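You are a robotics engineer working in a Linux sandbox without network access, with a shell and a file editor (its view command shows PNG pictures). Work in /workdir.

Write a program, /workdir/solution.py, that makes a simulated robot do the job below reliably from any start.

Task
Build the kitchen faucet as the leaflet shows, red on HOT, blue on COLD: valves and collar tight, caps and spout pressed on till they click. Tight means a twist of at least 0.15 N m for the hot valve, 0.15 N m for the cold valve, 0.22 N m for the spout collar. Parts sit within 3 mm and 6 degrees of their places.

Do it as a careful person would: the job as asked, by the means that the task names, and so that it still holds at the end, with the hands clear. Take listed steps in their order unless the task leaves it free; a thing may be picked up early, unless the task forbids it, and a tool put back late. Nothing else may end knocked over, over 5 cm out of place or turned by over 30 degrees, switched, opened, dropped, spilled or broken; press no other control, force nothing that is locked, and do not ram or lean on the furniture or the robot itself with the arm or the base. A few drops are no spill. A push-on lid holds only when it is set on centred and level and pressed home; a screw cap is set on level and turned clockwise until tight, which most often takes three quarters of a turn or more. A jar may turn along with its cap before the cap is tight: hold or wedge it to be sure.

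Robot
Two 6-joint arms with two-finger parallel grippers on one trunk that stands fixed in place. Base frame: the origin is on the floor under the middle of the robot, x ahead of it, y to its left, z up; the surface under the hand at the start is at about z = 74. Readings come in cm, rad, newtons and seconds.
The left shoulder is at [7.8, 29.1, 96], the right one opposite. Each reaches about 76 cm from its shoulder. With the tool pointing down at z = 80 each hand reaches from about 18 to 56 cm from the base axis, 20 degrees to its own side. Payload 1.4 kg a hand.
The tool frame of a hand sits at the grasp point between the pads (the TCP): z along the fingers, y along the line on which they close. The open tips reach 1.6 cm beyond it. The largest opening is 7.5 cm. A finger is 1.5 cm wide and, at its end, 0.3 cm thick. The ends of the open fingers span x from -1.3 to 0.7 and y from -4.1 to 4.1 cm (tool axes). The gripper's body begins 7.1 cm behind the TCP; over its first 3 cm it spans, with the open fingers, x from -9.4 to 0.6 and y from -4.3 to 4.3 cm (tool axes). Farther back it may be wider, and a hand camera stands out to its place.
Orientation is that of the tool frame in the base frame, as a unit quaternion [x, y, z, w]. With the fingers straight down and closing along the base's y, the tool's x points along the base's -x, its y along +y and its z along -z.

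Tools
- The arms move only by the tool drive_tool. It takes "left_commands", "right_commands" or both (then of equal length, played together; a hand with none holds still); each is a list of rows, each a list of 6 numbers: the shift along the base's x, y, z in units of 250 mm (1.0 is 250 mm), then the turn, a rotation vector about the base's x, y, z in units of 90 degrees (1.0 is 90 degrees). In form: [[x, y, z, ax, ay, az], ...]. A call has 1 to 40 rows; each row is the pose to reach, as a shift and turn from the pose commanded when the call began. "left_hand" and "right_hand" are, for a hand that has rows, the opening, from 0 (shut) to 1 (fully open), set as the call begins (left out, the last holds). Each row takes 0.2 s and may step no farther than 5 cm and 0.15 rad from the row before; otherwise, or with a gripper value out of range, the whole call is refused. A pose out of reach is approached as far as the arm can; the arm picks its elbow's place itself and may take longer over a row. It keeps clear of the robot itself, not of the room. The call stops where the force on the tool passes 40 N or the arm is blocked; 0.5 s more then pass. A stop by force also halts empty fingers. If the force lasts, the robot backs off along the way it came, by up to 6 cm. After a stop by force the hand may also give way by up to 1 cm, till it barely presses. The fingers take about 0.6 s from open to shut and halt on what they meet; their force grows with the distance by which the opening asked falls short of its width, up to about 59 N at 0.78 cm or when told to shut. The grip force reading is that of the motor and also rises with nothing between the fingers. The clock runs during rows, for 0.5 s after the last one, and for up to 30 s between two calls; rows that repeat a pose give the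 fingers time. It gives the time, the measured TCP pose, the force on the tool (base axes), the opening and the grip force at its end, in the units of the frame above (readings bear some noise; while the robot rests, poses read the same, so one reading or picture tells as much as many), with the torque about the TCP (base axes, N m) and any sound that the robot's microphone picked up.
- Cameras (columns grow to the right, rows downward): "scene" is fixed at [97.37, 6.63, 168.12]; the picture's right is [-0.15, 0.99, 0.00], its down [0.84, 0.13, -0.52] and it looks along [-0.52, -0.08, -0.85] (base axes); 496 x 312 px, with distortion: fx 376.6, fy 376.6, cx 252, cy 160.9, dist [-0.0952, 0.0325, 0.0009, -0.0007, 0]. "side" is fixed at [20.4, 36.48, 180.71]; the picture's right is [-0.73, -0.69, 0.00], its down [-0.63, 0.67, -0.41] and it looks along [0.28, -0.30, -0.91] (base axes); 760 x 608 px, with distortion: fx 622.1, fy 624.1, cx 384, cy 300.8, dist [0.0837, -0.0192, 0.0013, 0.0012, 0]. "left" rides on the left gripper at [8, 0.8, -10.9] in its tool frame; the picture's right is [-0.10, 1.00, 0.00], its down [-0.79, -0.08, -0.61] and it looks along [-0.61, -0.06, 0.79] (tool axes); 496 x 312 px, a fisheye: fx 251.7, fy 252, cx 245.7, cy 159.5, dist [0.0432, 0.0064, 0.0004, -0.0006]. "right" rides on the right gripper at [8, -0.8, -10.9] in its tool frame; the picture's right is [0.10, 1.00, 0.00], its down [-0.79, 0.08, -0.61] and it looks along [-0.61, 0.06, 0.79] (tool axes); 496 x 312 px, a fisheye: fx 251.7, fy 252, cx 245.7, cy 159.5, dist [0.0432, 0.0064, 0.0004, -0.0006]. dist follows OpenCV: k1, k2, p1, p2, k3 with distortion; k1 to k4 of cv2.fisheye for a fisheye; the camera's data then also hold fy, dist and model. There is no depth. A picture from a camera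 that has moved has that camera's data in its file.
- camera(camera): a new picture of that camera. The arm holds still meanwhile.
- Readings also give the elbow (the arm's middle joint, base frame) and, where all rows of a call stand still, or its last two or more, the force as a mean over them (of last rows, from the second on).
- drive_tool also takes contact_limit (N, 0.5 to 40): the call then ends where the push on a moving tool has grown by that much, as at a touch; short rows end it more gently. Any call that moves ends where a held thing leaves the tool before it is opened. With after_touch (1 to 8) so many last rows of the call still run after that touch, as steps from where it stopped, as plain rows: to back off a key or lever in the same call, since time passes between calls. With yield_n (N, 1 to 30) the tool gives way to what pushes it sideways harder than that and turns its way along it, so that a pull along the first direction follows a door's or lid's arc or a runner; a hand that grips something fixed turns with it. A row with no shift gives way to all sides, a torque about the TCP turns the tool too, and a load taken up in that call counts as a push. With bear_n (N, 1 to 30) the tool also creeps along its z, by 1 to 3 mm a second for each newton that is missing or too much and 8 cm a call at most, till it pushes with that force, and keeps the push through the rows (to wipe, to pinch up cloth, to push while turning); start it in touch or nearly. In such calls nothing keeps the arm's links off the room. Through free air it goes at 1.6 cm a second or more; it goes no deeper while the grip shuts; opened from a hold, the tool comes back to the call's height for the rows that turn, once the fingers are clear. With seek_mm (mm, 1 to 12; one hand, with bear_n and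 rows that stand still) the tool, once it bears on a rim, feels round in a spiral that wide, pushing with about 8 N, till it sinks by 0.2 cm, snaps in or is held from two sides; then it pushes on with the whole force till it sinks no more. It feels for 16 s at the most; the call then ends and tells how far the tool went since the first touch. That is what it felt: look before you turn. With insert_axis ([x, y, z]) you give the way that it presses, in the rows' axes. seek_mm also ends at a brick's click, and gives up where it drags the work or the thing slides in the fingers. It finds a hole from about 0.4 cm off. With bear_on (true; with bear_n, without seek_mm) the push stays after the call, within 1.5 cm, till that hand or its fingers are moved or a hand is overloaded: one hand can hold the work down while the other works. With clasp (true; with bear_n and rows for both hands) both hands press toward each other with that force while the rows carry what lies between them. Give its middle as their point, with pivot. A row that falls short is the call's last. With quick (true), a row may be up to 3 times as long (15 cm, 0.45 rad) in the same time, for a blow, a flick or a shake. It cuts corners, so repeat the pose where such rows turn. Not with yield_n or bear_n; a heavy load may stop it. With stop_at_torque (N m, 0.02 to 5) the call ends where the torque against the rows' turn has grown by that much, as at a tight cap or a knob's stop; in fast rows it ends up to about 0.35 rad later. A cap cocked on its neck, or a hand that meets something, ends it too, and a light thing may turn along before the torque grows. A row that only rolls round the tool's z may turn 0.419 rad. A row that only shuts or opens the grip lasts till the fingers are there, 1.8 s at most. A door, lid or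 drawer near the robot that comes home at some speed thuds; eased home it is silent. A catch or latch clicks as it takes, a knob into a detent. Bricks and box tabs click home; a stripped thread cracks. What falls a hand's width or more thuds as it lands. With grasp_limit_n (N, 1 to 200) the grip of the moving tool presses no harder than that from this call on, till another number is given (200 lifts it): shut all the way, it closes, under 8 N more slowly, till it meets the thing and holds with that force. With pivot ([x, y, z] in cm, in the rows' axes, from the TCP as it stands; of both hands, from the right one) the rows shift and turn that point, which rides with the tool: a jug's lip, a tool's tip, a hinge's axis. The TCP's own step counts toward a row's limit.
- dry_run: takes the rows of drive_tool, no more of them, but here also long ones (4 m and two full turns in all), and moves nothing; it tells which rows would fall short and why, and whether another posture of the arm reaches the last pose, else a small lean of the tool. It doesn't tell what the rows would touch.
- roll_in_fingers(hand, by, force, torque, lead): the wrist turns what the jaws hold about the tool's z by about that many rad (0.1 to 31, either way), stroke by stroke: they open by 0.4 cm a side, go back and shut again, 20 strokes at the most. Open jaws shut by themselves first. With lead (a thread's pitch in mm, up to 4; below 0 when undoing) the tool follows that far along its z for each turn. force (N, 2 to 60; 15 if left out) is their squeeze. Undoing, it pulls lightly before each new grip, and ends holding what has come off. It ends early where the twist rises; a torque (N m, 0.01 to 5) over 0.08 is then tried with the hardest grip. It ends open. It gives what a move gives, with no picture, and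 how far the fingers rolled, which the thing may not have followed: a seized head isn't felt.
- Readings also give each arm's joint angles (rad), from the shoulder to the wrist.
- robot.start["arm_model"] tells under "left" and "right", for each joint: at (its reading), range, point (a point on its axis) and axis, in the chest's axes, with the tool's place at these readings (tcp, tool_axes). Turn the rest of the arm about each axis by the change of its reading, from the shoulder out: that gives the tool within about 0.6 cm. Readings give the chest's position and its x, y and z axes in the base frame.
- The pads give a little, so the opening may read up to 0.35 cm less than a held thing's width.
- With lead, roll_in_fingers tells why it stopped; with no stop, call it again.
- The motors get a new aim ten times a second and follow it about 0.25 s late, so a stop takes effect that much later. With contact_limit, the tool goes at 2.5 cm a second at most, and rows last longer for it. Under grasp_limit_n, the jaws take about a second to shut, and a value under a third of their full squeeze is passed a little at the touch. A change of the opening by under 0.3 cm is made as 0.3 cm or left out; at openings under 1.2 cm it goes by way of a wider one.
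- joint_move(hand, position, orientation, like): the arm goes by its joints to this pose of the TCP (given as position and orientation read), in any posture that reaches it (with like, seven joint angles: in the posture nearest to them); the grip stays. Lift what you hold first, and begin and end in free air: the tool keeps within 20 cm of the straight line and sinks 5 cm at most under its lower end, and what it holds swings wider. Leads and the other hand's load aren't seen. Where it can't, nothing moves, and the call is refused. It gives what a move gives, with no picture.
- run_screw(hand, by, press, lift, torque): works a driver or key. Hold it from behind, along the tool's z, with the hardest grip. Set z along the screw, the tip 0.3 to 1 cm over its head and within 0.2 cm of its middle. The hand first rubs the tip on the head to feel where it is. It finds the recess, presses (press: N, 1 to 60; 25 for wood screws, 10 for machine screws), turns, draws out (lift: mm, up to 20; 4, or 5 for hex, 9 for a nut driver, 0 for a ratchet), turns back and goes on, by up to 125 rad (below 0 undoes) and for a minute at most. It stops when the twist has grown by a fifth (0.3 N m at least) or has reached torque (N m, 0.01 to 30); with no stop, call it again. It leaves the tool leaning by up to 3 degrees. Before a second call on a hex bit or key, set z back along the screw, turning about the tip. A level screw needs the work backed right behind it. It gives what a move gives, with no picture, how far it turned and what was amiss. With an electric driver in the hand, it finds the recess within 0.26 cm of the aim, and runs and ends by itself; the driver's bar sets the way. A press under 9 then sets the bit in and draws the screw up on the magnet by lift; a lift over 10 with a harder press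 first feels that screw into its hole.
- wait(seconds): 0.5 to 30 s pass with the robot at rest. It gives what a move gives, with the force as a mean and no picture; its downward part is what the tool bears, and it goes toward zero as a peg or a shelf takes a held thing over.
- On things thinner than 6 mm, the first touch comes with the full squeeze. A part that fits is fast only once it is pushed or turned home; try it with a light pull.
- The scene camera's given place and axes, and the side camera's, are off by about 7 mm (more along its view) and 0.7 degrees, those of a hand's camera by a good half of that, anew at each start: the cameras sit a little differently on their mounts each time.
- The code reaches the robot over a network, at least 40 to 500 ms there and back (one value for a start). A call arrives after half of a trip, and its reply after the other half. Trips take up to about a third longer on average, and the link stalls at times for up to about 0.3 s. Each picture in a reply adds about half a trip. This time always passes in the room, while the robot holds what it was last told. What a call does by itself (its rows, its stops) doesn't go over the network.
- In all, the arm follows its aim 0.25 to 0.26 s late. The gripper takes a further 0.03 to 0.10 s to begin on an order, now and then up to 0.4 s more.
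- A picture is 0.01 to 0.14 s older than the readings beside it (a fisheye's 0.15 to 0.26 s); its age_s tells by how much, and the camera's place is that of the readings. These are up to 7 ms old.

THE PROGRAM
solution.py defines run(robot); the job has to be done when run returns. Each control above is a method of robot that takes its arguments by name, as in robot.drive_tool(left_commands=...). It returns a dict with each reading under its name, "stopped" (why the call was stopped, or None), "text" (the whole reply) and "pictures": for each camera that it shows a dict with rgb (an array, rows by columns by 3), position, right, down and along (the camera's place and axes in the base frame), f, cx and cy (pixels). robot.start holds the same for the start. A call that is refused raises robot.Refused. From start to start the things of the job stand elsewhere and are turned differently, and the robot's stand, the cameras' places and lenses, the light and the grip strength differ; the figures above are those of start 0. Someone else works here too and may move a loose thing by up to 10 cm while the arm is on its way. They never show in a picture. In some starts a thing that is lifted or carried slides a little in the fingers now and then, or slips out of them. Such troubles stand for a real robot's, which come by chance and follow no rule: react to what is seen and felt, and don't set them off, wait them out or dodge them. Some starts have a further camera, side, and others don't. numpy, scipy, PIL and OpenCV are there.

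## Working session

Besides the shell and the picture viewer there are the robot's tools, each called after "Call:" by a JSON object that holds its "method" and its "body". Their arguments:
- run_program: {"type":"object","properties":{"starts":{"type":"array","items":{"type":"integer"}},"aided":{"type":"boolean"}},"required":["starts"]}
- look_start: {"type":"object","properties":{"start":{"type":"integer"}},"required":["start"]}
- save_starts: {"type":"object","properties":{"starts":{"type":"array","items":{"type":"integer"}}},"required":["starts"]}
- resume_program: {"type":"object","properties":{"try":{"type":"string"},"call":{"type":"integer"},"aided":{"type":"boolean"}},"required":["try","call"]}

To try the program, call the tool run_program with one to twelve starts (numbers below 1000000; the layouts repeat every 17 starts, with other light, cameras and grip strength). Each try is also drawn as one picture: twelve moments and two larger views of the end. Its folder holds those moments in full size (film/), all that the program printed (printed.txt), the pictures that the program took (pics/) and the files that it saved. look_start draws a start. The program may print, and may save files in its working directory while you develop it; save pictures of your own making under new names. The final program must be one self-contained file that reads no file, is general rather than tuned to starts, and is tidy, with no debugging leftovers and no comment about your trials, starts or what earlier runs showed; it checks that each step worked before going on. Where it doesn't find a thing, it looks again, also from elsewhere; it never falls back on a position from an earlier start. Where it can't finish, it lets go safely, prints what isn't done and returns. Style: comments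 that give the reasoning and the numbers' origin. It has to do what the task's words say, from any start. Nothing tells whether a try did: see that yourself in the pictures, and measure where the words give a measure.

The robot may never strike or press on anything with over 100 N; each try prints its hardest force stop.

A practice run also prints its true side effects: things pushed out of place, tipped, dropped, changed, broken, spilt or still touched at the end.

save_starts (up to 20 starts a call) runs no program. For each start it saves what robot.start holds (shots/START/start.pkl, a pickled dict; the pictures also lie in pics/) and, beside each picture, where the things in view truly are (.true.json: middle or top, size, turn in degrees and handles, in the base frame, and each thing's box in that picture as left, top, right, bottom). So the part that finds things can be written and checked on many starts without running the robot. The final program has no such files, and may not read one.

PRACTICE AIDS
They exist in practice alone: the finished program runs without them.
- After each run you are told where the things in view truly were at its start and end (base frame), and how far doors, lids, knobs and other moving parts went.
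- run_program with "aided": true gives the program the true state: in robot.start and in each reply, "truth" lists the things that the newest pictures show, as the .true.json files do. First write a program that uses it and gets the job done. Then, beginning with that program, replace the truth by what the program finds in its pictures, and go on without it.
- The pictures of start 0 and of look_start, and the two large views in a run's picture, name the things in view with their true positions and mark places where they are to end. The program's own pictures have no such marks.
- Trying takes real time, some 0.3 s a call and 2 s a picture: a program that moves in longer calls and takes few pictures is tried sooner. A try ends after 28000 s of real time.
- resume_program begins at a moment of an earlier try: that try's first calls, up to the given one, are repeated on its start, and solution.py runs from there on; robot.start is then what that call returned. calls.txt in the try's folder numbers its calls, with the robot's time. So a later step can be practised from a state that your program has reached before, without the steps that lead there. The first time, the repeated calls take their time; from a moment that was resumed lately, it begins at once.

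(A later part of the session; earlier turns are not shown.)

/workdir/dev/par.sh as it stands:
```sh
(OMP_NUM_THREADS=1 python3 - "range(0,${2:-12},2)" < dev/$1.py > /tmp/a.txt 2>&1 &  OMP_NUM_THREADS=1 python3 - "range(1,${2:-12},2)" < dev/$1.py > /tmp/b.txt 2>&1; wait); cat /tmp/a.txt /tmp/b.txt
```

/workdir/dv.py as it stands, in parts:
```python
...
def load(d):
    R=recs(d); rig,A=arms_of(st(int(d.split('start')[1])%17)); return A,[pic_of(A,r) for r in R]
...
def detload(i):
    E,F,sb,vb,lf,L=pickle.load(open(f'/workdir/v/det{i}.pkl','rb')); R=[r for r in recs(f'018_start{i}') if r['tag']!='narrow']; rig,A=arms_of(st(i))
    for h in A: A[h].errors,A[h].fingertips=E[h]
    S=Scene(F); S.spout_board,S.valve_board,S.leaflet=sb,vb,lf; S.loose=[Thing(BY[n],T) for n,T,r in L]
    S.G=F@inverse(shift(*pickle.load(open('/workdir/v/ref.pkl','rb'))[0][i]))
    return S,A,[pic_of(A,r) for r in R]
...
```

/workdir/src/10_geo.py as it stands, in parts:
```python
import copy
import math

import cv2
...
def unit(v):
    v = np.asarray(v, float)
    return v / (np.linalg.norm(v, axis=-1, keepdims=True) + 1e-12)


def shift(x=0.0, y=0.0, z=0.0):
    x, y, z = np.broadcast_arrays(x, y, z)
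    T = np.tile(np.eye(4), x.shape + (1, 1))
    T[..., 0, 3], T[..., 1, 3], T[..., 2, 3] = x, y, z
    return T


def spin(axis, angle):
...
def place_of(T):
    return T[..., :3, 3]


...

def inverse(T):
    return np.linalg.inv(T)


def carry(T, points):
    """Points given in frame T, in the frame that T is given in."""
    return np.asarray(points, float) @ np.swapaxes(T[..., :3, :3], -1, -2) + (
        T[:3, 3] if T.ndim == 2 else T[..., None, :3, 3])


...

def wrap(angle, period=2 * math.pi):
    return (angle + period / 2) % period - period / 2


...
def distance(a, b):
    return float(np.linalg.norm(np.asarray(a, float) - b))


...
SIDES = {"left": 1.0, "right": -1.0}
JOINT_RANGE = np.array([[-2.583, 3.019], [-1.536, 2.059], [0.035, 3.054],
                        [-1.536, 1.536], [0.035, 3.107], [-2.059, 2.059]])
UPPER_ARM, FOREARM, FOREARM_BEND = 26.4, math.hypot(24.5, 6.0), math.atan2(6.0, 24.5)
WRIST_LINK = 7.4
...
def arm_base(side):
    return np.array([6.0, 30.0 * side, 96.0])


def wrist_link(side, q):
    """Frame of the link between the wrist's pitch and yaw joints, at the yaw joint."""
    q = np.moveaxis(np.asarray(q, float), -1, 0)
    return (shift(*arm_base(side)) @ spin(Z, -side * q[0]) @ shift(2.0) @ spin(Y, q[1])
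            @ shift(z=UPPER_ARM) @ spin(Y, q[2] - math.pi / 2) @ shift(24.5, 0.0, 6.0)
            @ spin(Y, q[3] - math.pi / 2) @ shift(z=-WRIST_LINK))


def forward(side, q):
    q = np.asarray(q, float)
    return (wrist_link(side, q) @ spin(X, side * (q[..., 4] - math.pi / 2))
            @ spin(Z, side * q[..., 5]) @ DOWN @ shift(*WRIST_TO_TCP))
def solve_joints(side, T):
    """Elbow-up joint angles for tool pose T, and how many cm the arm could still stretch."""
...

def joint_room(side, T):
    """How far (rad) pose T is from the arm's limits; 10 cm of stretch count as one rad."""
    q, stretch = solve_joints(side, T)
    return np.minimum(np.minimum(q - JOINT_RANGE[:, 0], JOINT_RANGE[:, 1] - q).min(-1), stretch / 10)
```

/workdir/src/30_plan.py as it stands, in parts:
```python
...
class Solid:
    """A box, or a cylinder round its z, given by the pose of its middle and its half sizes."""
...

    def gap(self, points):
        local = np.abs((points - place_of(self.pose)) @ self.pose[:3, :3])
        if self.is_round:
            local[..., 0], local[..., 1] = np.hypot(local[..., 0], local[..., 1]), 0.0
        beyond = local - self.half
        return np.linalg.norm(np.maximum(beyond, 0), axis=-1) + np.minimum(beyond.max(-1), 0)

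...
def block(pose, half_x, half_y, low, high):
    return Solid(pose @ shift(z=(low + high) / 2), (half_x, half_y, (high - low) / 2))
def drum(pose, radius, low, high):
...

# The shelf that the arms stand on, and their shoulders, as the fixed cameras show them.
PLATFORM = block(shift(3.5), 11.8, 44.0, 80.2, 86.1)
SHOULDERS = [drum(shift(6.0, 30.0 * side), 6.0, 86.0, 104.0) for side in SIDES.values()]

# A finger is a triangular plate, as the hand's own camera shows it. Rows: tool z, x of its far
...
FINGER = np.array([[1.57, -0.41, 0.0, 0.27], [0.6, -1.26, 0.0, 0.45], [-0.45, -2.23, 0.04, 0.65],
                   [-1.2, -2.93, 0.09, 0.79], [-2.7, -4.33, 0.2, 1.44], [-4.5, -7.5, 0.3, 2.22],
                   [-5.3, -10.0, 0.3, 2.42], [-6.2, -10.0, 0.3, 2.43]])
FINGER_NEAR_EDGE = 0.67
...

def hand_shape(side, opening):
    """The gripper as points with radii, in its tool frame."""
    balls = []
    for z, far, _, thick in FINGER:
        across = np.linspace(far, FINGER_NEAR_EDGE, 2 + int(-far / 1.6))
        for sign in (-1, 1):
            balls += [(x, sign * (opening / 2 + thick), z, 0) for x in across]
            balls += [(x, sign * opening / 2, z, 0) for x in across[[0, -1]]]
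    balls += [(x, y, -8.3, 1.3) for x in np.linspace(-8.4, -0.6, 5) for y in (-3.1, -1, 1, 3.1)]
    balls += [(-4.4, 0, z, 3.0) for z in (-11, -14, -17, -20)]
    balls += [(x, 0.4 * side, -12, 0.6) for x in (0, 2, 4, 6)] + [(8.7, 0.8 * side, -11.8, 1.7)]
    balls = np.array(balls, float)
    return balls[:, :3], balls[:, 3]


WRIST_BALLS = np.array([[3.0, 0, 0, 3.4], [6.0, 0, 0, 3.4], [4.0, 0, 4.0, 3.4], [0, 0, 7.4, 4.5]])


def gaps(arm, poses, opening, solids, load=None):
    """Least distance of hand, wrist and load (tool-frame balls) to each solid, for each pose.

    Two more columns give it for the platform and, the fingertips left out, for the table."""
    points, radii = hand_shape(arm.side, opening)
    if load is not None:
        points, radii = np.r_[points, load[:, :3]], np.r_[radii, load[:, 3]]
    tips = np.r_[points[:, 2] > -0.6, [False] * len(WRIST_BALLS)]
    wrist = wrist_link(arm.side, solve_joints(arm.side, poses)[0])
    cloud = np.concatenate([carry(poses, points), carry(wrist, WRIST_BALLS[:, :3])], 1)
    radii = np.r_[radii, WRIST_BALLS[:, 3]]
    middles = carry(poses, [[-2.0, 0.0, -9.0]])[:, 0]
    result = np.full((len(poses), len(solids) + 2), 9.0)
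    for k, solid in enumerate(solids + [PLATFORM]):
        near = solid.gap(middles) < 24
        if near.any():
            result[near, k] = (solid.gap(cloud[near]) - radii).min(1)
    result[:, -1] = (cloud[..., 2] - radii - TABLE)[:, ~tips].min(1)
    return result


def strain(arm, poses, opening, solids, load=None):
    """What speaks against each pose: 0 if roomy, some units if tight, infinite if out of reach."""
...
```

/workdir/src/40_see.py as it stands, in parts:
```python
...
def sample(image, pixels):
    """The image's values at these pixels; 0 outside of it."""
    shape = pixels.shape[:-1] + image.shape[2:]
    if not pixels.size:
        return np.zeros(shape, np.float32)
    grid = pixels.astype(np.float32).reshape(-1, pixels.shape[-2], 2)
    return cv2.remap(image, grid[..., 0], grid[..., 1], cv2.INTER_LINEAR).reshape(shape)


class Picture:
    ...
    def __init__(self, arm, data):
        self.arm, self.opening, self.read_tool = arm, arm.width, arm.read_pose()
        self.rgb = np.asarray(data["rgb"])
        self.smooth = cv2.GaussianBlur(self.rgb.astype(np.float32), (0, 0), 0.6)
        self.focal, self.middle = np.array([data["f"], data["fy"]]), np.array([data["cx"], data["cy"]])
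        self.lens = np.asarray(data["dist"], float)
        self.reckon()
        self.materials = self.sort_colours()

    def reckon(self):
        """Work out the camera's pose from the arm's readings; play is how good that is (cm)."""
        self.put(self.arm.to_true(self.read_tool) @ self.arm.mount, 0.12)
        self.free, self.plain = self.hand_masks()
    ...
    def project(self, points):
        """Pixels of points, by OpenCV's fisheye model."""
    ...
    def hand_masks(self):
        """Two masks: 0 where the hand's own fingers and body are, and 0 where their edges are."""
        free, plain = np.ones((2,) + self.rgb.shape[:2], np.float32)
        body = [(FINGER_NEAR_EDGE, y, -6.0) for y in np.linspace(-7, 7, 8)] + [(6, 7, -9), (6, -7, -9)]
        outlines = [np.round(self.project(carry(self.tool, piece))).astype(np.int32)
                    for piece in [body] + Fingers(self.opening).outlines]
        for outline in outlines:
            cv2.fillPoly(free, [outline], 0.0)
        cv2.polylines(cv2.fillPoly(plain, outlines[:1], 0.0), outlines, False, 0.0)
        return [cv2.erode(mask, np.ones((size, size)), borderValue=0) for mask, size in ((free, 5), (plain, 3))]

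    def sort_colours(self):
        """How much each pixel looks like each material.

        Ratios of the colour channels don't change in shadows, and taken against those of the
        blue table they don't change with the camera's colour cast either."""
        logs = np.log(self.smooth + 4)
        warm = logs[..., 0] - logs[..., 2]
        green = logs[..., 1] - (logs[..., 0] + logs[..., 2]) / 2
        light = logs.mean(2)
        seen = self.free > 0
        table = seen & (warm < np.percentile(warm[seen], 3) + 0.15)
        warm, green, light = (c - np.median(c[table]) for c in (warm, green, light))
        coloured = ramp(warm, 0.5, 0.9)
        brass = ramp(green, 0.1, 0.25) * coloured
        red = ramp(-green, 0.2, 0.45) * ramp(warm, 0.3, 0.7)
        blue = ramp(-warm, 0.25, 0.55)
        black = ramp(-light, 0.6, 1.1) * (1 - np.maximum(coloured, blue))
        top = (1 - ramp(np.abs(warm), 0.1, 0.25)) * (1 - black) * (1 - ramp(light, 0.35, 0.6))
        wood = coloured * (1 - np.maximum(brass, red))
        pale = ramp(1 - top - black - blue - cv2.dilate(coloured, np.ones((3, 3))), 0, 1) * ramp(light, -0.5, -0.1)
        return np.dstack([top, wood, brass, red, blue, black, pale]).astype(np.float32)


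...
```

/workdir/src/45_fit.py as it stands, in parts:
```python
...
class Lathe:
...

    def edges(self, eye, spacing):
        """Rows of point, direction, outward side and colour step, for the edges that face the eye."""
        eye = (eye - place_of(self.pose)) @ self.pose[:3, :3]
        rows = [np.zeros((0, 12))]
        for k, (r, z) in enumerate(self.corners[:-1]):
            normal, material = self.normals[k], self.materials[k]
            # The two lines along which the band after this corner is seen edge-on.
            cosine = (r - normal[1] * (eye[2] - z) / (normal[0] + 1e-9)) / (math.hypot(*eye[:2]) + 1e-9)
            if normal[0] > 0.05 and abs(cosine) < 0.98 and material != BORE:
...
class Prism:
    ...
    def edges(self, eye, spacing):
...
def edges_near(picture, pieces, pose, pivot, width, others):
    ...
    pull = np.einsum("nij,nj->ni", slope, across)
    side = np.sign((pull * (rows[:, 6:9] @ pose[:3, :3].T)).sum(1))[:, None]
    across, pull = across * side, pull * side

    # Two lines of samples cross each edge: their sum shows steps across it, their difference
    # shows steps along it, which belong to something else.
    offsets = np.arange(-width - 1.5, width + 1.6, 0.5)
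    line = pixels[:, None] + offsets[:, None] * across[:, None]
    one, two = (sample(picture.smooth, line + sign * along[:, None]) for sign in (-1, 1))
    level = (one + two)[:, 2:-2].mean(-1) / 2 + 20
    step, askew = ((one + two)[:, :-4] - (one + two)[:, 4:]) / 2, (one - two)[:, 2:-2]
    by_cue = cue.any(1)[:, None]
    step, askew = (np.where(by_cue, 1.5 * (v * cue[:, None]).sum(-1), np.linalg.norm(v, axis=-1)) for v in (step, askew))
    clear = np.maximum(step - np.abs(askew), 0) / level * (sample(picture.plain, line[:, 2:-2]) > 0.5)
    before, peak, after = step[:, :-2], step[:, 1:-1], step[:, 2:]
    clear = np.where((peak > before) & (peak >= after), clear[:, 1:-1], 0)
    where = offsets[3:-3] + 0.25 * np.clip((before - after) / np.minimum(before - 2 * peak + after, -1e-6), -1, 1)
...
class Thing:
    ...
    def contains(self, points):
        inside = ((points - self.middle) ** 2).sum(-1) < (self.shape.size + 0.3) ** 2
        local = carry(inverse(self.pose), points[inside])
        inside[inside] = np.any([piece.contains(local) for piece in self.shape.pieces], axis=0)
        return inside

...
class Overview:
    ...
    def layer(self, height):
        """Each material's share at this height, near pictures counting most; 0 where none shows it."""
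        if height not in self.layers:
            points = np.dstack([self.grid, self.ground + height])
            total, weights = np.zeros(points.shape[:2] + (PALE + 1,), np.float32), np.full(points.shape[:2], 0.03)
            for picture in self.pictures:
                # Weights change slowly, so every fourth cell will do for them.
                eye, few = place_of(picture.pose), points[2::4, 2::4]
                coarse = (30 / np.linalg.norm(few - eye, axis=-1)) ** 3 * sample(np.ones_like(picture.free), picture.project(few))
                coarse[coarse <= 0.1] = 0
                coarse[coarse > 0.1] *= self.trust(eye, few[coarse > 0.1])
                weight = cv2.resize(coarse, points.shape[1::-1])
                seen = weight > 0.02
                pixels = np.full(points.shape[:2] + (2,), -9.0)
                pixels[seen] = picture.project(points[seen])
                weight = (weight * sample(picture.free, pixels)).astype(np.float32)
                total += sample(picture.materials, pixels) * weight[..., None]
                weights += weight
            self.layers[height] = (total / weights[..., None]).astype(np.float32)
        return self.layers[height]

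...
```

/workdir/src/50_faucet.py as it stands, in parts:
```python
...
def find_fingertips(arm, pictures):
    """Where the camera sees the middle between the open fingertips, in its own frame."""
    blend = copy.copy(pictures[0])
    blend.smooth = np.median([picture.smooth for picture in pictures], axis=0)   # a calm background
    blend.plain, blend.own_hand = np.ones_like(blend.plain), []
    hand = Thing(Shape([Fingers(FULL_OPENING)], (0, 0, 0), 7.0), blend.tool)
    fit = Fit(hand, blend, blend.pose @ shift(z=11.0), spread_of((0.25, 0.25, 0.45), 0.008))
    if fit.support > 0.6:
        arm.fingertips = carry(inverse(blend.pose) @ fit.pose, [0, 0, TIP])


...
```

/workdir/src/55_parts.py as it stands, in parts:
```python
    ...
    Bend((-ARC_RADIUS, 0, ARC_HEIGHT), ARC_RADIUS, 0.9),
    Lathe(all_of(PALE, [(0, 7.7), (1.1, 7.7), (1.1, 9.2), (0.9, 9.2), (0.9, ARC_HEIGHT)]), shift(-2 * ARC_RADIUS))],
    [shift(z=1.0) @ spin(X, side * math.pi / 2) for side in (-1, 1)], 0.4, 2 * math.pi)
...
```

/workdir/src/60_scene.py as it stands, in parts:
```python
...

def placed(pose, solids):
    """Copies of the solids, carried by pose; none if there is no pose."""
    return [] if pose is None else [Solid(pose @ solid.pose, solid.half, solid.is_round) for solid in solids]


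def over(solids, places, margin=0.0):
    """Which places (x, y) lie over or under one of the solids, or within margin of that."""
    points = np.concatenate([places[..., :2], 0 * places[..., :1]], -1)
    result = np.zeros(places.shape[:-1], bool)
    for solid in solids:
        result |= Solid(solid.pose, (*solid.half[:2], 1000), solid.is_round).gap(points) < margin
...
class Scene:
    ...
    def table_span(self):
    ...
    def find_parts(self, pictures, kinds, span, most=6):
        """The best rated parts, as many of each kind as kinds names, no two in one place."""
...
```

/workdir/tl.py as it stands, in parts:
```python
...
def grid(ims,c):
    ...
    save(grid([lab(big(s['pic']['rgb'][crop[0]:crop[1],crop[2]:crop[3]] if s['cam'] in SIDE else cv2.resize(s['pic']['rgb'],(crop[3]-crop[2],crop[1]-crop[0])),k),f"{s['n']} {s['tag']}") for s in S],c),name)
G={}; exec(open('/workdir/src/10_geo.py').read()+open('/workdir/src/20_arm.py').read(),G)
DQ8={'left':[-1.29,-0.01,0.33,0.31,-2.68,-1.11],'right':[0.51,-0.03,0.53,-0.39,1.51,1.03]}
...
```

View /workdir/start0/pics/000_side.png

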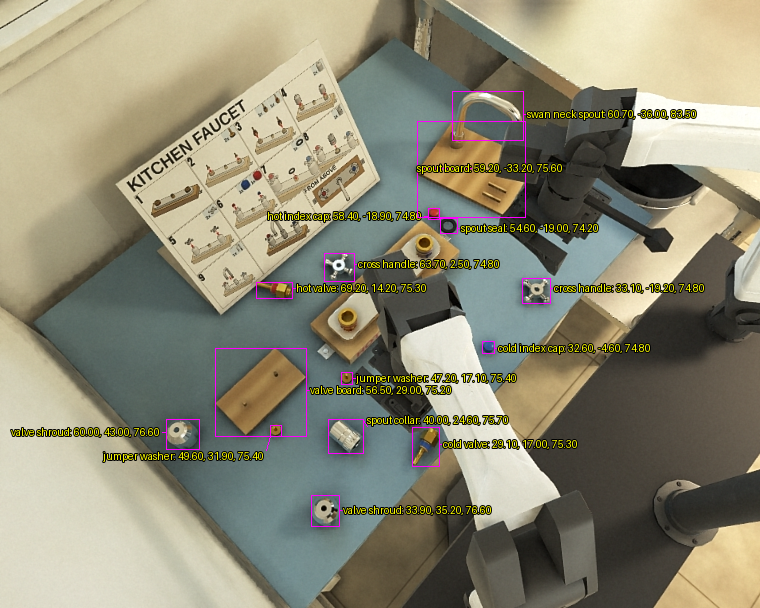

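View /workdir/v/lay.png

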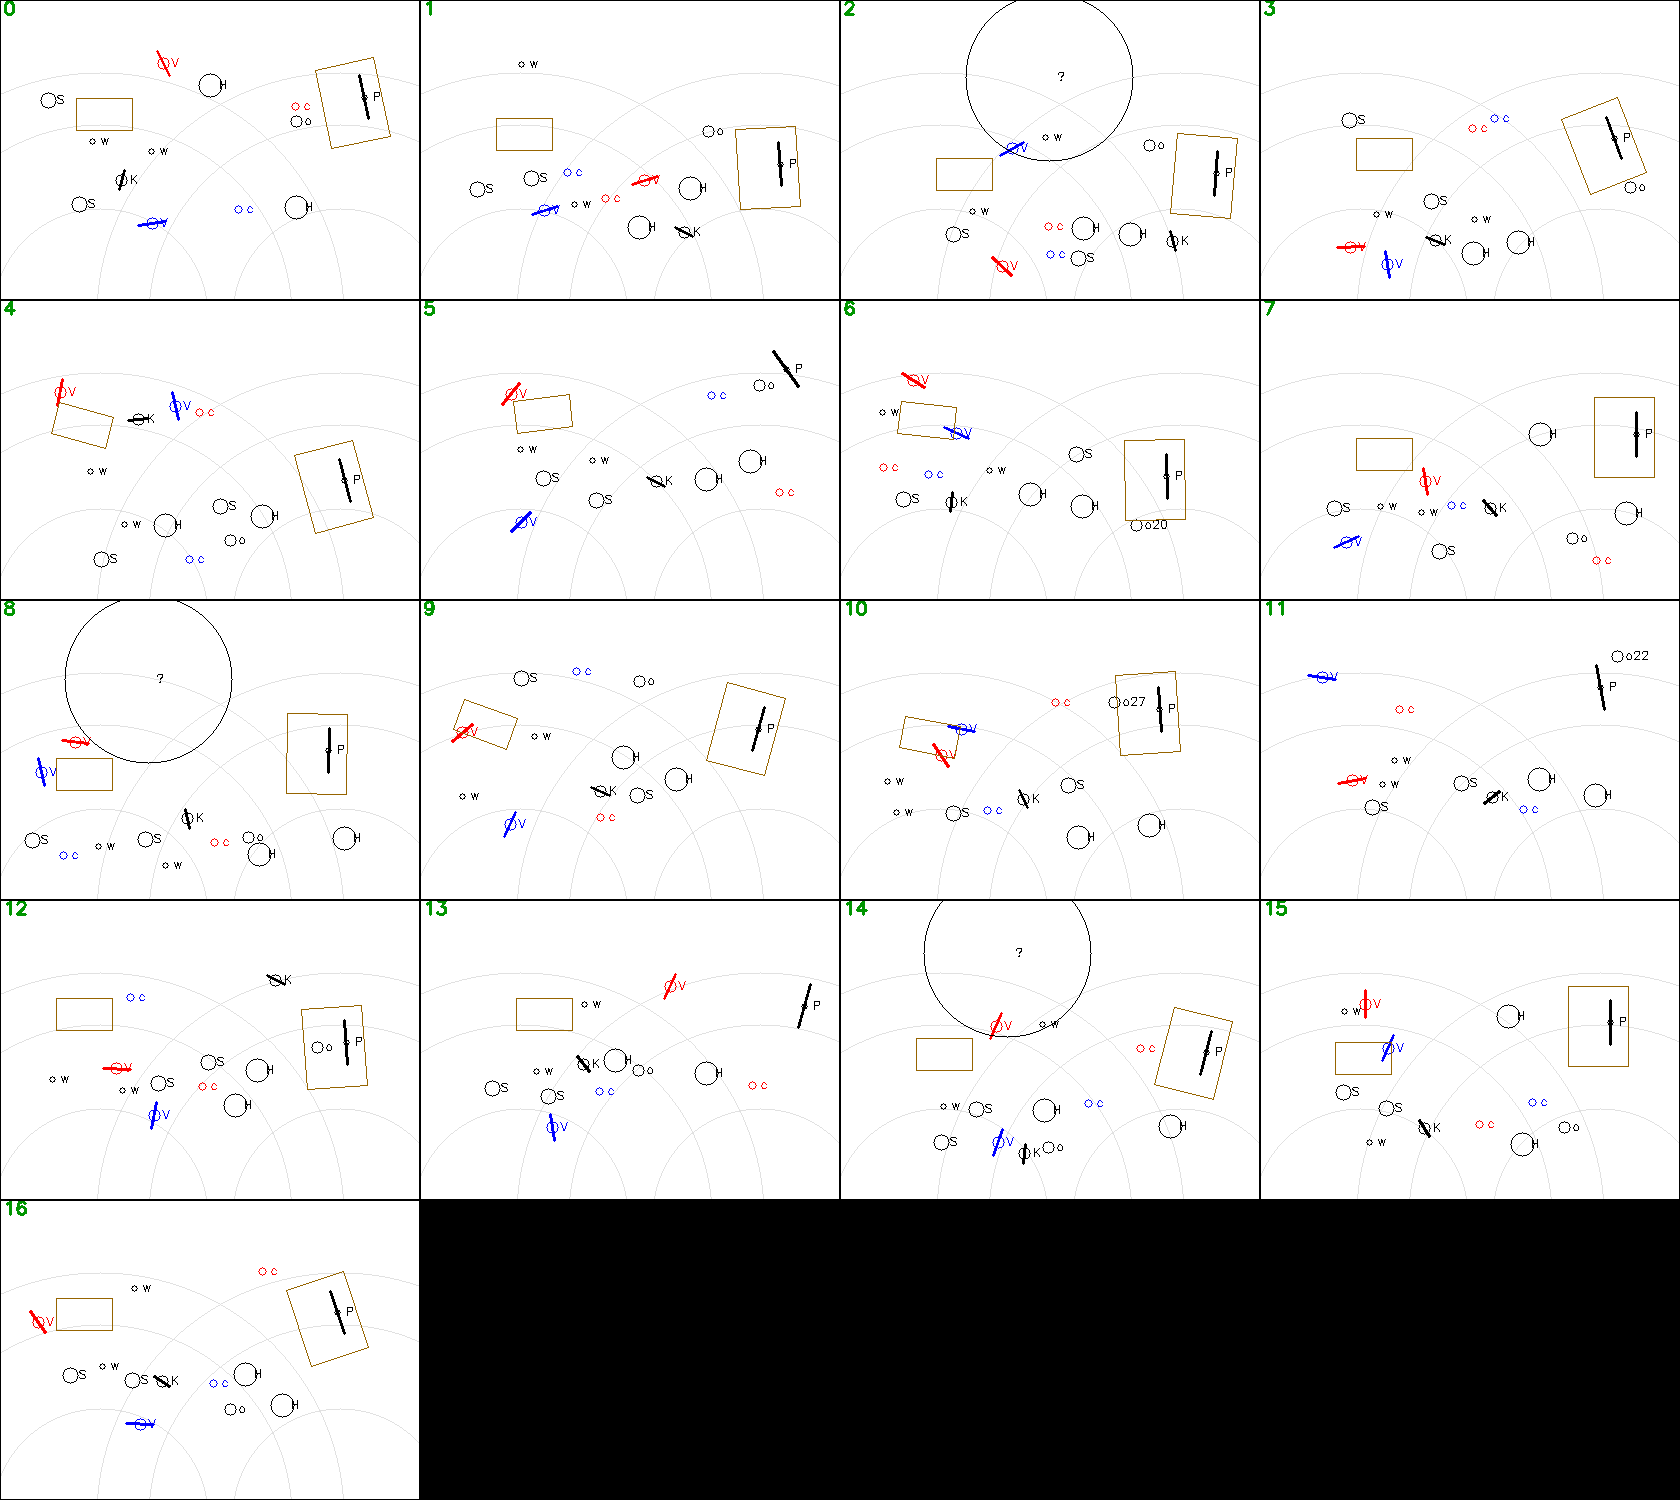

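```bash
cd /workdir && rm -rf src_old2 && cp -r src src_old2 && python3 - <<'E'
import re
def sub(f,a,b):
    s=open(f).read(); assert s.count(a)==1,(f,a,s.count(a)); open(f,'w').write(s.replace(a,b))
f='src/10_geo.py'
sub(f,'''def wrist_link(side, q):
    """Frame of the link between the wrist's pitch and yaw joints, at the yaw joint."""
    q = np.moveaxis(np.asarray(q, float), -1, 0)
    return (shift(*arm_base(side)) @ spin(Z, -side * q[0]) @ shift(2.0) @ spin(Y, q[1])
            @ shift(z=UPPER_ARM) @ spin(Y, q[2] - math.pi / 2) @ shift(24.5, 0.0, 6.0)
            @ spin(Y, q[3] - math.pi / 2) @ shift(z=-WRIST_LINK))


def forward(side, q):
    q = np.asarray(q, float)
''','''def forearm_link(side, q):
    """Frame of the forearm, at the elbow."""
    return (shift(*arm_base(side)) @ spin(Z, -side * q[..., 0]) @ shift(2.0) @ spin(Y, q[..., 1])
            @ shift(z=UPPER_ARM) @ spin(Y, q[..., 2] - math.pi / 2))


def wrist_link(side, q):
    """Frame of the link between the wrist's pitch and yaw joints, at the yaw joint."""
    return forearm_link(side, q) @ shift(24.5, 0.0, 6.0) @ spin(Y, q[..., 3] - math.pi / 2) @ shift(z=-WRIST_LINK)


def forward(side, q):
''')
s=open(f).read(); s=s[:s.index('\n\ndef joint_room')]; open(f,'w').write(s)
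sub(f,'''def wrap(angle''','''def backed(T, way):
    """Tool pose T drawn back along its fingers."""
    return T @ shift(z=-way)


def wrap(angle''')
sub(f,'''def inverse(T):''','''def angle_between(A, B):
    return np.arccos(np.clip(((A[..., :3, :3] * B[..., :3, :3]).sum((-1, -2)) - 1) / 2, -1, 1))


def inverse(T):''')

f='src/30_plan.py'
s=open(f).read()
s=s[:s.index('def hand_shape')]+'''def hand_shape(side, opening):
    """The gripper as groups of balls (x, y, z, radius) in its tool frame: tips, fingers, body, camera."""
    rows = []
    for z, far, _, thick in FINGER:
        across = np.linspace(far, FINGER_NEAR_EDGE, 2 + int(-far / 1.6))
        rows.append([(x, sign * (opening / 2 + thick), z, 0) for x in across for sign in (-1, 1)]
                    + [(x, sign * opening / 2, z, 0) for x in across[[0, -1]] for sign in (-1, 1)])
    body = [(x, y, -8.3, 1.3) for x in np.linspace(-8.4, -0.6, 5) for y in (-3.1, -1, 1, 3.1)]
    motor = [(-4.4, 0, z, 3.0) for z in (-11, -14, -17, -20)]
    camera = [(x, 0.4 * side, -12, 0.6) for x in (0, 2, 4, 6)] + [(8.7, 0.8 * side, -11.8, 1.7)]
    return [np.array(group, float) for group in (rows[0], rows[1], sum(rows[2:5], []), sum(rows[5:], body), motor, camera)]


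WRIST_BALLS = np.array([[3.0, 0, 0, 3.4], [6.0, 0, 0, 3.4], [4.0, 0, 4.0, 3.4], [0, 0, 7.4, 4.5]])
FOREARM_BALLS = np.array([[0.0, 0, 0, 4.5]] + [[x, 0, 6.0, 3.5] for x in (6, 10, 14, 18, 22)])


def arm_solids(side, tool):
    """An arm at this tool pose as an obstacle, with the 2 cm that the robot keeps between its arms."""
    q = solve_joints(side, tool)[0]
    return [block(tool @ shift(-3.0), 6.0, 6.5, -7.0, 3.0), block(tool @ shift(0.5), 12.0, 6.3, -15.0, -5.0),
            drum(tool @ shift(-4.4), 5.0, -25.0, -7.0), block(wrist_link(side, q) @ shift(2.5), 9.0, 5.5, -5.5, 13.0),
            block(forearm_link(side, q) @ shift(11.0), 17.0, 5.5, -2.0, 11.5)]


def gaps(arm, poses, opening, solids, load=None):
    """Least distance, up to 3 cm, of the arm and its load (balls in the tool frame) to each solid, at each pose.

    The fingers' ends are meant to come close to things, so their distances count severalfold."""
    q = solve_joints(arm.side, poses)[0]
    groups = [(poses, balls, scale) for balls, scale in zip(hand_shape(arm.side, opening), (3.5, 2, 1, 1, 1, 1))]
    groups += [(wrist_link(arm.side, q), WRIST_BALLS, 1), (forearm_link(arm.side, q), FOREARM_BALLS, 1)]
    groups += [] if load is None else [(poses, load, 1)]
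    result = np.full((len(poses), len(solids)), 3.0)
    for frames, balls, scale in groups:
        middle = balls[:, :3].mean(0)
        size = (np.linalg.norm(balls[:, :3] - middle, axis=1) + balls[:, 3]).max()
        middles = carry(frames, [middle])[:, 0]
        for k, solid in enumerate(solids):
            near = solid.gap(middles) < size + 3 / scale
            if near.any():
                gap = (solid.gap(carry(frames[near], balls[:, :3])) - balls[:, 3]).min(1)
                result[near, k] = np.minimum(result[near, k], gap * scale)
    return result


def strain(arm, poses, opening, solids):
    """What speaks against each pose: 0 if roomy, some units if tight, infinite if out of reach."""
    room = arm.room(poses)
    cost = np.full(room.shape, np.inf)
    able = room > 0.04
    gap = gaps(arm, poses[able], opening, solids)
    cost[able] = ((np.maximum(1.2 - gap, 0) ** 2).sum(1) + 20 * np.maximum(0.3 - gap, 0).sum(1)
                  + 10 * np.maximum(0.3 - room[able], 0) ** 2)
    return cost


def route(arm, start, goal, solids, load=None):
    """Poses from start to goal: up, across by the joints and down, as low as is clear.

    Where that isn't enough the arm is drawn in as well. Also tells how much room is lacking (cm)."""
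    def joints_at(T, height, reach):
        out = place_of(T)[:2] - arm_base(arm.side)[:2]
        inward = -unit(out) * max(0.0, np.linalg.norm(out) - reach)
        q = solve_joints(arm.side, shift(*inward, max(0.0, height - T[2, 3])) @ T)[0]
        return np.clip(q, JOINT_RANGE[:, 0] + 0.06, JOINT_RANGE[:, 1] - 0.06)

    ends = solve_joints(arm.side, np.array([start, goal]))[0]
    best = None
    for reach, height in [(reach, height) for reach in (99, 40, 28) for height in (0, 85, 89, 93, 98, 104, 112)]:
        corners = [ends[0], joints_at(start, height, reach), joints_at(goal, height, reach), ends[1]]
        legs = [np.linspace(a, b, 2 + int(np.abs(b - a).max() / 0.04))[1:] for a, b in zip(corners, corners[1:])]
        poses = forward(arm.side, np.concatenate(legs))
        gap = gaps(arm, np.r_[poses, [start, goal]], arm.opening, solids, load)
        # The ends may be tight; the need for room grows with the distance from them.
        needs = [np.minimum(tight, 0.5) + 0.3 * (np.linalg.norm(place_of(poses) - place_of(T), axis=1)
                                                 + 10 * angle_between(T, poses))[:, None] for T, tight in zip((start, goal), gap[-2:])]
        lack = (np.minimum(np.minimum(*needs), 2.2) - gap[:-2]).max()
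        if best is None or lack < best[1] - 0.1:
            best = poses, lack
        if lack < 0.1:
            break
    return thinned(start, best[0]), best[1]


def thinned(start, poses):
    """Leave out poses while the steps stay under 3.4 cm and 0.135 rad, which one row can do."""
    kept, last = [], start
    for pose, following in zip(poses, poses[1:]):
        if distance(place_of(last), place_of(following)) > 3.4 or angle_between(last, following) > 0.135:
            kept.append(pose)
            last = pose
    return np.array(kept + [poses[-1]])
'''
open(f,'w').write(s)
sub(f,'''# The shelf that the arms stand on, and their shoulders, as the fixed cameras show them.
PLATFORM = block(shift(3.5), 11.8, 44.0, 80.2, 86.1)
SHOULDERS = [drum(shift(6.0, 30.0 * side), 6.0, 86.0, 104.0) for side in SIDES.values()]
''','''def placed(pose, solids):
    """Copies of the solids, carried by pose; none if there is no pose."""
    return [] if pose is None else [Solid(pose @ solid.pose, solid.half, solid.is_round) for solid in solids]


# The shelf that the arms stand on, and their shoulders, as the fixed cameras show them.
# The robot refuses to come within about 2 cm of the shelf.
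PLATFORM = block(shift(3.5), 11.8, 44.0, 80.2, 86.1)
TRUNK = [Solid(PLATFORM.pose, PLATFORM.half + 1.5)] + [drum(shift(6.0, 30.0 * side), 6.0, 86.0, 104.0) for side in (-1, 1)]
''')
sub('src/60_scene.py','''def placed(pose, solids):
    """Copies of the solids, carried by pose; none if there is no pose."""
    return [] if pose is None else [Solid(pose @ solid.pose, solid.half, solid.is_round) for solid in solids]


''','')

f='src/40_see.py'
sub(f,'''    """The image's values at these pixels; 0 outside of it."""''','''    """The image's values at these pixels; 0 outside of it. Bytes stand for shares from 0 to 1."""''')
sub(f,'''    return cv2.remap(image, grid[..., 0], grid[..., 1], cv2.INTER_LINEAR).reshape(shape)
''','''    values = cv2.remap(image, grid[..., 0], grid[..., 1], cv2.INTER_LINEAR).reshape(shape)
    return values / np.float32(255) if image.dtype == np.uint8 else values
''')
sub(f,'''        self.smooth = cv2.GaussianBlur(self.rgb.astype(np.float32), (0, 0), 0.6)
''','')
sub(f,'''        self.reckon()
        self.materials = self.sort_colours()
''','''        self.reckon()

    @property
    def smooth(self):
        return cv2.GaussianBlur(self.rgb.astype(np.float32), (0, 0), 0.6)
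''')
sub(f,'''np.ones((2,) + self.rgb.shape[:2], np.float32)''','''np.full((2,) + self.rgb.shape[:2], 255, np.uint8)''')
sub(f,'''    def sort_colours(self):''','''    @functools.cached_property
    def materials(self):''')
sub(f,'''        return np.dstack([top, wood, brass, red, blue, black, pale]).astype(np.float32)''','''        return (255 * np.dstack([top, wood, brass, red, blue, black, pale])).astype(np.uint8)''')
sub('src/10_geo.py','import copy\n','import copy\nimport functools\n')
f='src/45_fit.py'
sub(f,'''    one, two = (sample(picture.smooth, line + sign * along[:, None]) for sign in (-1, 1))''','''    one, two = sample(picture.smooth, np.array([line - along[:, None], line + along[:, None]]))''')
sub(f,'''sample(np.ones_like(picture.free), picture.project(few))''','''sample(np.full_like(picture.free, 255), picture.project(few))''')
f='src/50_faucet.py'
sub(f,'''    blend.smooth = np.median([picture.smooth for picture in pictures], axis=0)   # a calm background
    blend.plain, blend.own_hand = np.ones_like(blend.plain), []''','''    blend.rgb = np.median([picture.rgb for picture in pictures], axis=0)   # a calm background
    blend.plain, blend.own_hand = np.full_like(blend.plain, 255), []''')
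sub('src/55_parts.py','[(0, 7.7), (1.1, 7.7), (1.1, 9.2), (0.9, 9.2),','[(0, 8.7), (1.1, 8.7), (1.1, 10.2), (0.9, 10.2),')
E
time sh dev/par.sh t6
```

```text
0 24 0.6 t 10 59
   [-0.38  0.11] 0.3 washer 1.07/0.2 shroud 0.84/0.2 handle 0.93/0.3 washer 0.93/0.3 shroud 0.83/0.4 handle 1.00/0.1 seal 1.19/0.2 hot va 1.10/0.2 hot ca 1.10/0.2 cold v 0.77/0.4 cold c 1.01/0.1 collar 0.84/0.5 spout 0.70/0.3  13
2 24 0.5 t 9 56
   [0.41 0.36] 0.6 washer 1.02/0.1 shroud 0.96/0.3 handle 1.27/0.1 washer 1.12/0.1 shroud 1.16/0.1 handle 0.98/0.4 seal 1.02/0.0 hot va 0.97/0.4 hot ca 0.98/0.2 cold v 1.00/0.1 cold c 1.01/0.2 collar 0.91/0.2 spout 0.73/0.1  13
4 26 0.7 t 8 54
   [-0.86  1.19] 1.9 washer 0.83/0.0 shroud 1.04/0.3 handle 0.82/0.2 washer 0.72/0.3 shroud 1.07/0.2 handle 0.98/0.2 seal 1.15/0.2 hot va 0.89/0.1 hot ca 0.98/0.1 cold v 0.99/0.1 cold c 0.88/0.2 collar 1.00/0.1 spout 1.04/0.2  13
6 23 0.6 t 9 58
   [0.59 0.04] -0.1 washer 0.93/0.2 shroud 0.86/0.2 handle 0.97/0.1 washer 1.09/0.3 shroud 1.01/0.2 handle 0.97/0.2 seal 1.01/0.5 hot va 1.17/0.2 hot ca 0.90/0.4 cold v 1.03/0.1 cold c 0.96/0.2 collar 0.84/0.3 spout 0.97/0.4  13
8 24 0.6 t 9 55
   [-0.43  0.2 ] 0.5 washer 0.94/0.4 shroud 0.88/0.5 handle MISSING washer 0.83/0.3 shroud 1.10/0.4 handle 1.09/0.1 seal 1.19/0.2 hot va 0.96/0.2 hot ca 1.06/0.1 cold v 0.88/0.2 cold c 0.64/0.5 collar 1.05/0.0 spout 0.69/0.5  12
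10 22 0.7 t 8 55
   [0.21 0.37] 0.4 washer 0.85/0.6 shroud 1.01/0.3 handle 1.22/0.2 washer 0.88/0.3 shroud 1.09/0.2 handle 0.90/0.2 seal 1.00/0.8 hot va 0.92/0.2 hot ca 1.08/0.1 cold v 1.06/0.1 cold c 0.98/0.5 collar 1.03/0.1 spout 0.77/0.2  13
1 19 0.5 t 8 56
   [0.27 2.05] 2.1 washer 0.88/0.3 shroud 1.02/0.3 handle 0.96/0.3 washer 1.09/0.2 shroud 0.84/0.4 handle 1.18/0.2 seal 1.08/0.1 hot va 1.20/0.1 hot ca 1.00/0.2 cold v MISSING cold c 0.65/0.1 collar MISSING spout 1.03/0.1  11
3 26 0.7 t 9 57
   [-0.69  0.12] 0.2 washer 0.80/0.3 shroud 1.23/0.1 handle 0.91/0.1 washer 0.98/0.1 shroud 0.90/0.2 handle 1.12/0.2 seal 0.98/0.1 hot va 0.85/0.4 hot ca 0.90/0.1 cold v 0.70/0.3 cold c 0.96/0.1 collar 0.88/0.3 spout 0.63/0.4  13
5 14 0.7 t 7 46
   [-1.49 -0.04] 0.3 washer 1.01/0.2 shroud 1.03/0.2 handle 0.93/0.2 washer 1.05/0.3 shroud 0.88/0.3 handle 0.80/0.2 seal 0.77/0.1 hot va 1.11/0.1 hot ca 0.66/1.2 cold v 0.99/0.3 cold c 0.64/0.2 collar 0.93/0.2 spout MISSING  12
7 25 0.6 t 9 56
   [ 0.65 -0.78] -1.2 washer 0.98/0.3 shroud 1.26/0.3 handle 1.38/0.1 washer 1.06/0.4 shroud 0.85/0.2 handle 0.99/0.3 seal 1.24/0.3 hot va 1.14/0.3 hot ca 1.02/0.4 cold v 1.01/0.4 cold c 1.02/0.3 collar 0.92/0.1 spout 0.58/0.1  13
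9 15 0.6 t 8 50
   [-0.37  1.54] 1.7 washer 1.14/0.1 shroud 1.25/0.2 handle 1.34/0.2 washer 0.60/0.4 shroud 0.73/0.3 handle 0.69/0.0 seal 1.27/0.3 hot va 1.13/0.2 hot ca 0.55/0.3 cold v MISSING cold c 1.09/0.2 collar MISSING spout MISSING  11
11 24 0.6 t 9 54
   [-0.45  1.39] 1.7 washer 1.06/0.2 shroud 1.07/0.3 handle 1.08/0.3 washer 0.76/0.1 shroud 1.09/0.1 handle 0.92/0.3 seal 0.69/1.1/T-12 hot va 0.90/0.6 hot ca 1.11/0.3 cold v 0.99/0.4 cold c 0.89/0.2 collar 1.12/0.3 spout MISSING  12
real	6m30.522s
user	12m23.788s
sys	0m1.698s
```

```bash
cd /workdir && OMP_NUM_THREADS=1 python3 - <<'E' 2>&1 | head -40
from dv import *
import cProfile,pstats
S,A,P=detload(2)
pr=cProfile.Profile(); pr.enable()
L=S.find_parts(P,PARTS,S.table_span())
pr.disable(); pstats.Stats(pr).sort_stats('cumtime').print_stats(22)
E
```

```text
         5526421 function calls (5526341 primitive calls) in 47.560 seconds

   Ordered by: cumulative time
   List reduced from 356 to 22 due to restriction <22>

   ncalls  tottime  percall  cumtime  percall filename:lineno(function)
        1    0.003    0.003   47.560   47.560 /workdir/src/60_scene.py:145(find_parts)
        1    0.053    0.053   29.485   29.485 /workdir/src/60_scene.py:102(guesses)
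      262    0.227    0.001   29.178    0.111 /workdir/src/45_fit.py:348(match)
     5304    0.923    0.000   27.648    0.005 /workdir/src/45_fit.py:168(hidden)
    35337    6.633    0.000   25.216    0.001 /workdir/src/30_plan.py:11(gap)
    35040    0.123    0.000   25.188    0.001 /workdir/src/30_plan.py:18(contains)
     1461    0.439    0.000   20.117    0.014 /workdir/src/45_fit.py:327(layer)
   195864   19.393    0.000   19.393    0.000 {method 'reduce' of 'numpy.ufunc' objects}
      162    0.028    0.000   18.551    0.115 /workdir/src/60_scene.py:72(trust)
      116    0.030    0.000   18.052    0.156 /workdir/src/60_scene.py:124(examined)
    41520    0.035    0.000   13.528    0.000 {method 'max' of 'numpy.ndarray' objects}
      308    0.970    0.003   12.916    0.042 /workdir/src/45_fit.py:228(__init__)
      924    0.402    0.000   10.229    0.011 /workdir/src/45_fit.py:176(edges_near)
     1461    8.054    0.006    8.054    0.006 {filter2D}
       32    0.006    0.000    7.873    0.246 /workdir/src/45_fit.py:290(located)
      116    0.001    0.000    5.121    0.044 /workdir/src/45_fit.py:287(fit)
     1320    0.557    0.000    3.181    0.002 /workdir/src/45_fit.py:57(edges)
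    30990    0.070    0.000    1.026    0.000 /workdir/src/45_fit.py:21(edge_rows)
      951    0.003    0.000    0.764    0.001 /workdir/src/40_see.py:33(smooth)
```

```bash
cd /workdir && python3 - <<'E'
def sub(f,a,b):
    s=open(f).read(); assert s.count(a)==1,(f,a,s.count(a)); open(f,'w').write(s.replace(a,b))
f='src/30_plan.py'
s=open(f).read(); a=s.index('    def gap(self, points):'); b=s.index('    def edges(self, eye, spacing):')
s=s[:a]+'''    def beyond(self, points):
        """How far the points lie outside along each of its axes."""
        x, y, z = np.abs(self.pose[:3, :3].T @ points.reshape(-1, 3).T - (place_of(self.pose) @ self.pose[:3, :3])[:, None])
        x, y = (np.sqrt(x * x + y * y), 0 * y) if self.is_round else (x, y)
        return [(way - half).reshape(points.shape[:-1]) for way, half in zip((x, y, z), self.half)]

    def gap(self, points):
        x, y, z = self.beyond(points)
        return np.sqrt(sum(np.maximum(way, 0) ** 2 for way in (x, y, z))) + np.minimum(np.maximum(np.maximum(x, y), z), 0)

    def contains(self, points):
        x, y, z = self.beyond(points)
        return (x < -0.05) & (y < -0.05) & (z < -0.05)

'''+s[b:]
open(f,'w').write(s)
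f='src/45_fit.py'
sub(f,'''        inside = ((points - self.middle) ** 2).sum(-1) < (self.shape.size + 0.3) ** 2''','''        inside = (points - self.middle) ** 2 @ np.ones(3) < (self.shape.size + 0.3) ** 2''')
E
OMP_NUM_THREADS=1 python3 - <<'E' 2>&1 | head -24
from dv import *
import cProfile,pstats
S,A,P=detload(2)
pr=cProfile.Profile(); pr.enable()
L=S.find_parts(P,PARTS,S.table_span())
pr.disable(); pstats.Stats(pr).sort_stats('tottime').print_stats(12)
E
grep -o "'[a-z_ ]*'" <(python3 -c "
import pickle,glob
r=pickle.load(open(sorted(glob.glob('/workdir/runs/017*/snap*'))[-1],'rb')); print(list(r['r'].keys()))") | tr '\n' ' '; grep -h -i -m3 "heard" runs/01*/printed.txt | head -3 | cut -c1-400
```

```text
         5280844 function calls (5280764 primitive calls) in 25.311 seconds

   Ordered by: internal time
   List reduced from 358 to 12 due to restriction <12>

   ncalls  tottime  percall  cumtime  percall filename:lineno(function)
     1461    8.272    0.006    8.272    0.006 {filter2D}
    35337    2.270    0.000    2.359    0.000 /workdir/src/30_plan.py:11(beyond)
   125034    1.797    0.000    1.797    0.000 {method 'reduce' of 'numpy.ufunc' objects}
     5304    0.957    0.000    5.146    0.001 /workdir/src/45_fit.py:168(hidden)
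      308    0.954    0.003    9.877    0.032 /workdir/src/45_fit.py:228(__init__)
      951    0.698    0.001    0.698    0.001 {GaussianBlur}
     1320    0.555    0.000    3.208    0.002 /workdir/src/45_fit.py:57(edges)
     5322    0.506    0.000    0.742    0.000 /workdir/src/40_see.py:46(project)
     6408    0.482    0.000    0.482    0.000 {remap}
     1461    0.475    0.000    4.043    0.003 /workdir/src/45_fit.py:327(layer)
      357    0.442    0.001    0.442    0.001 {method 'sort' of 'numpy.ndarray' objects}
      924    0.396    0.000    7.198    0.008 /workdir/src/45_fit.py:176(edges_near)


'stopped' 'clock' 'left_position' 'left_orientation' 'left_force' 'left_ft_torque' 'left_gripper_width' 'left_grasp_force' 'left_joint angles' 'left_elbow' 'right_position' 'right_orientation' 'right_force' 'right_ft_torque' 'right_gripper_width' 'right_grasp_force' 'right_joint angles' 'right_elbow' 'chest position' 'chest axes' 'truth' [91] down: [37.96 14.81 86.69] F [1.2, 0.3, 11.7] T [0.05, 0.01, 0.05] w 1.85 32.9 | ([38.5, 15.1, 86.0], -168.0, 2) heard: snap
[290] down: [38.07  4.76 94.06] F [-1.6, 0.3, 19.5] T [-0.3, 0.15, -0.11] w 1.73 59.5 | ([32.8, 4.9, 90.0], -90.0, 1) heard: snap
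[423] down: [38.21 14.74 87.22] F [-0.9, -2.3, 11.2] T [-0.05, 0.03, 0.05] w 1.87 58.8 | ([38.5, 15.1, 86.5], 109.0, 1) heard: snap
```

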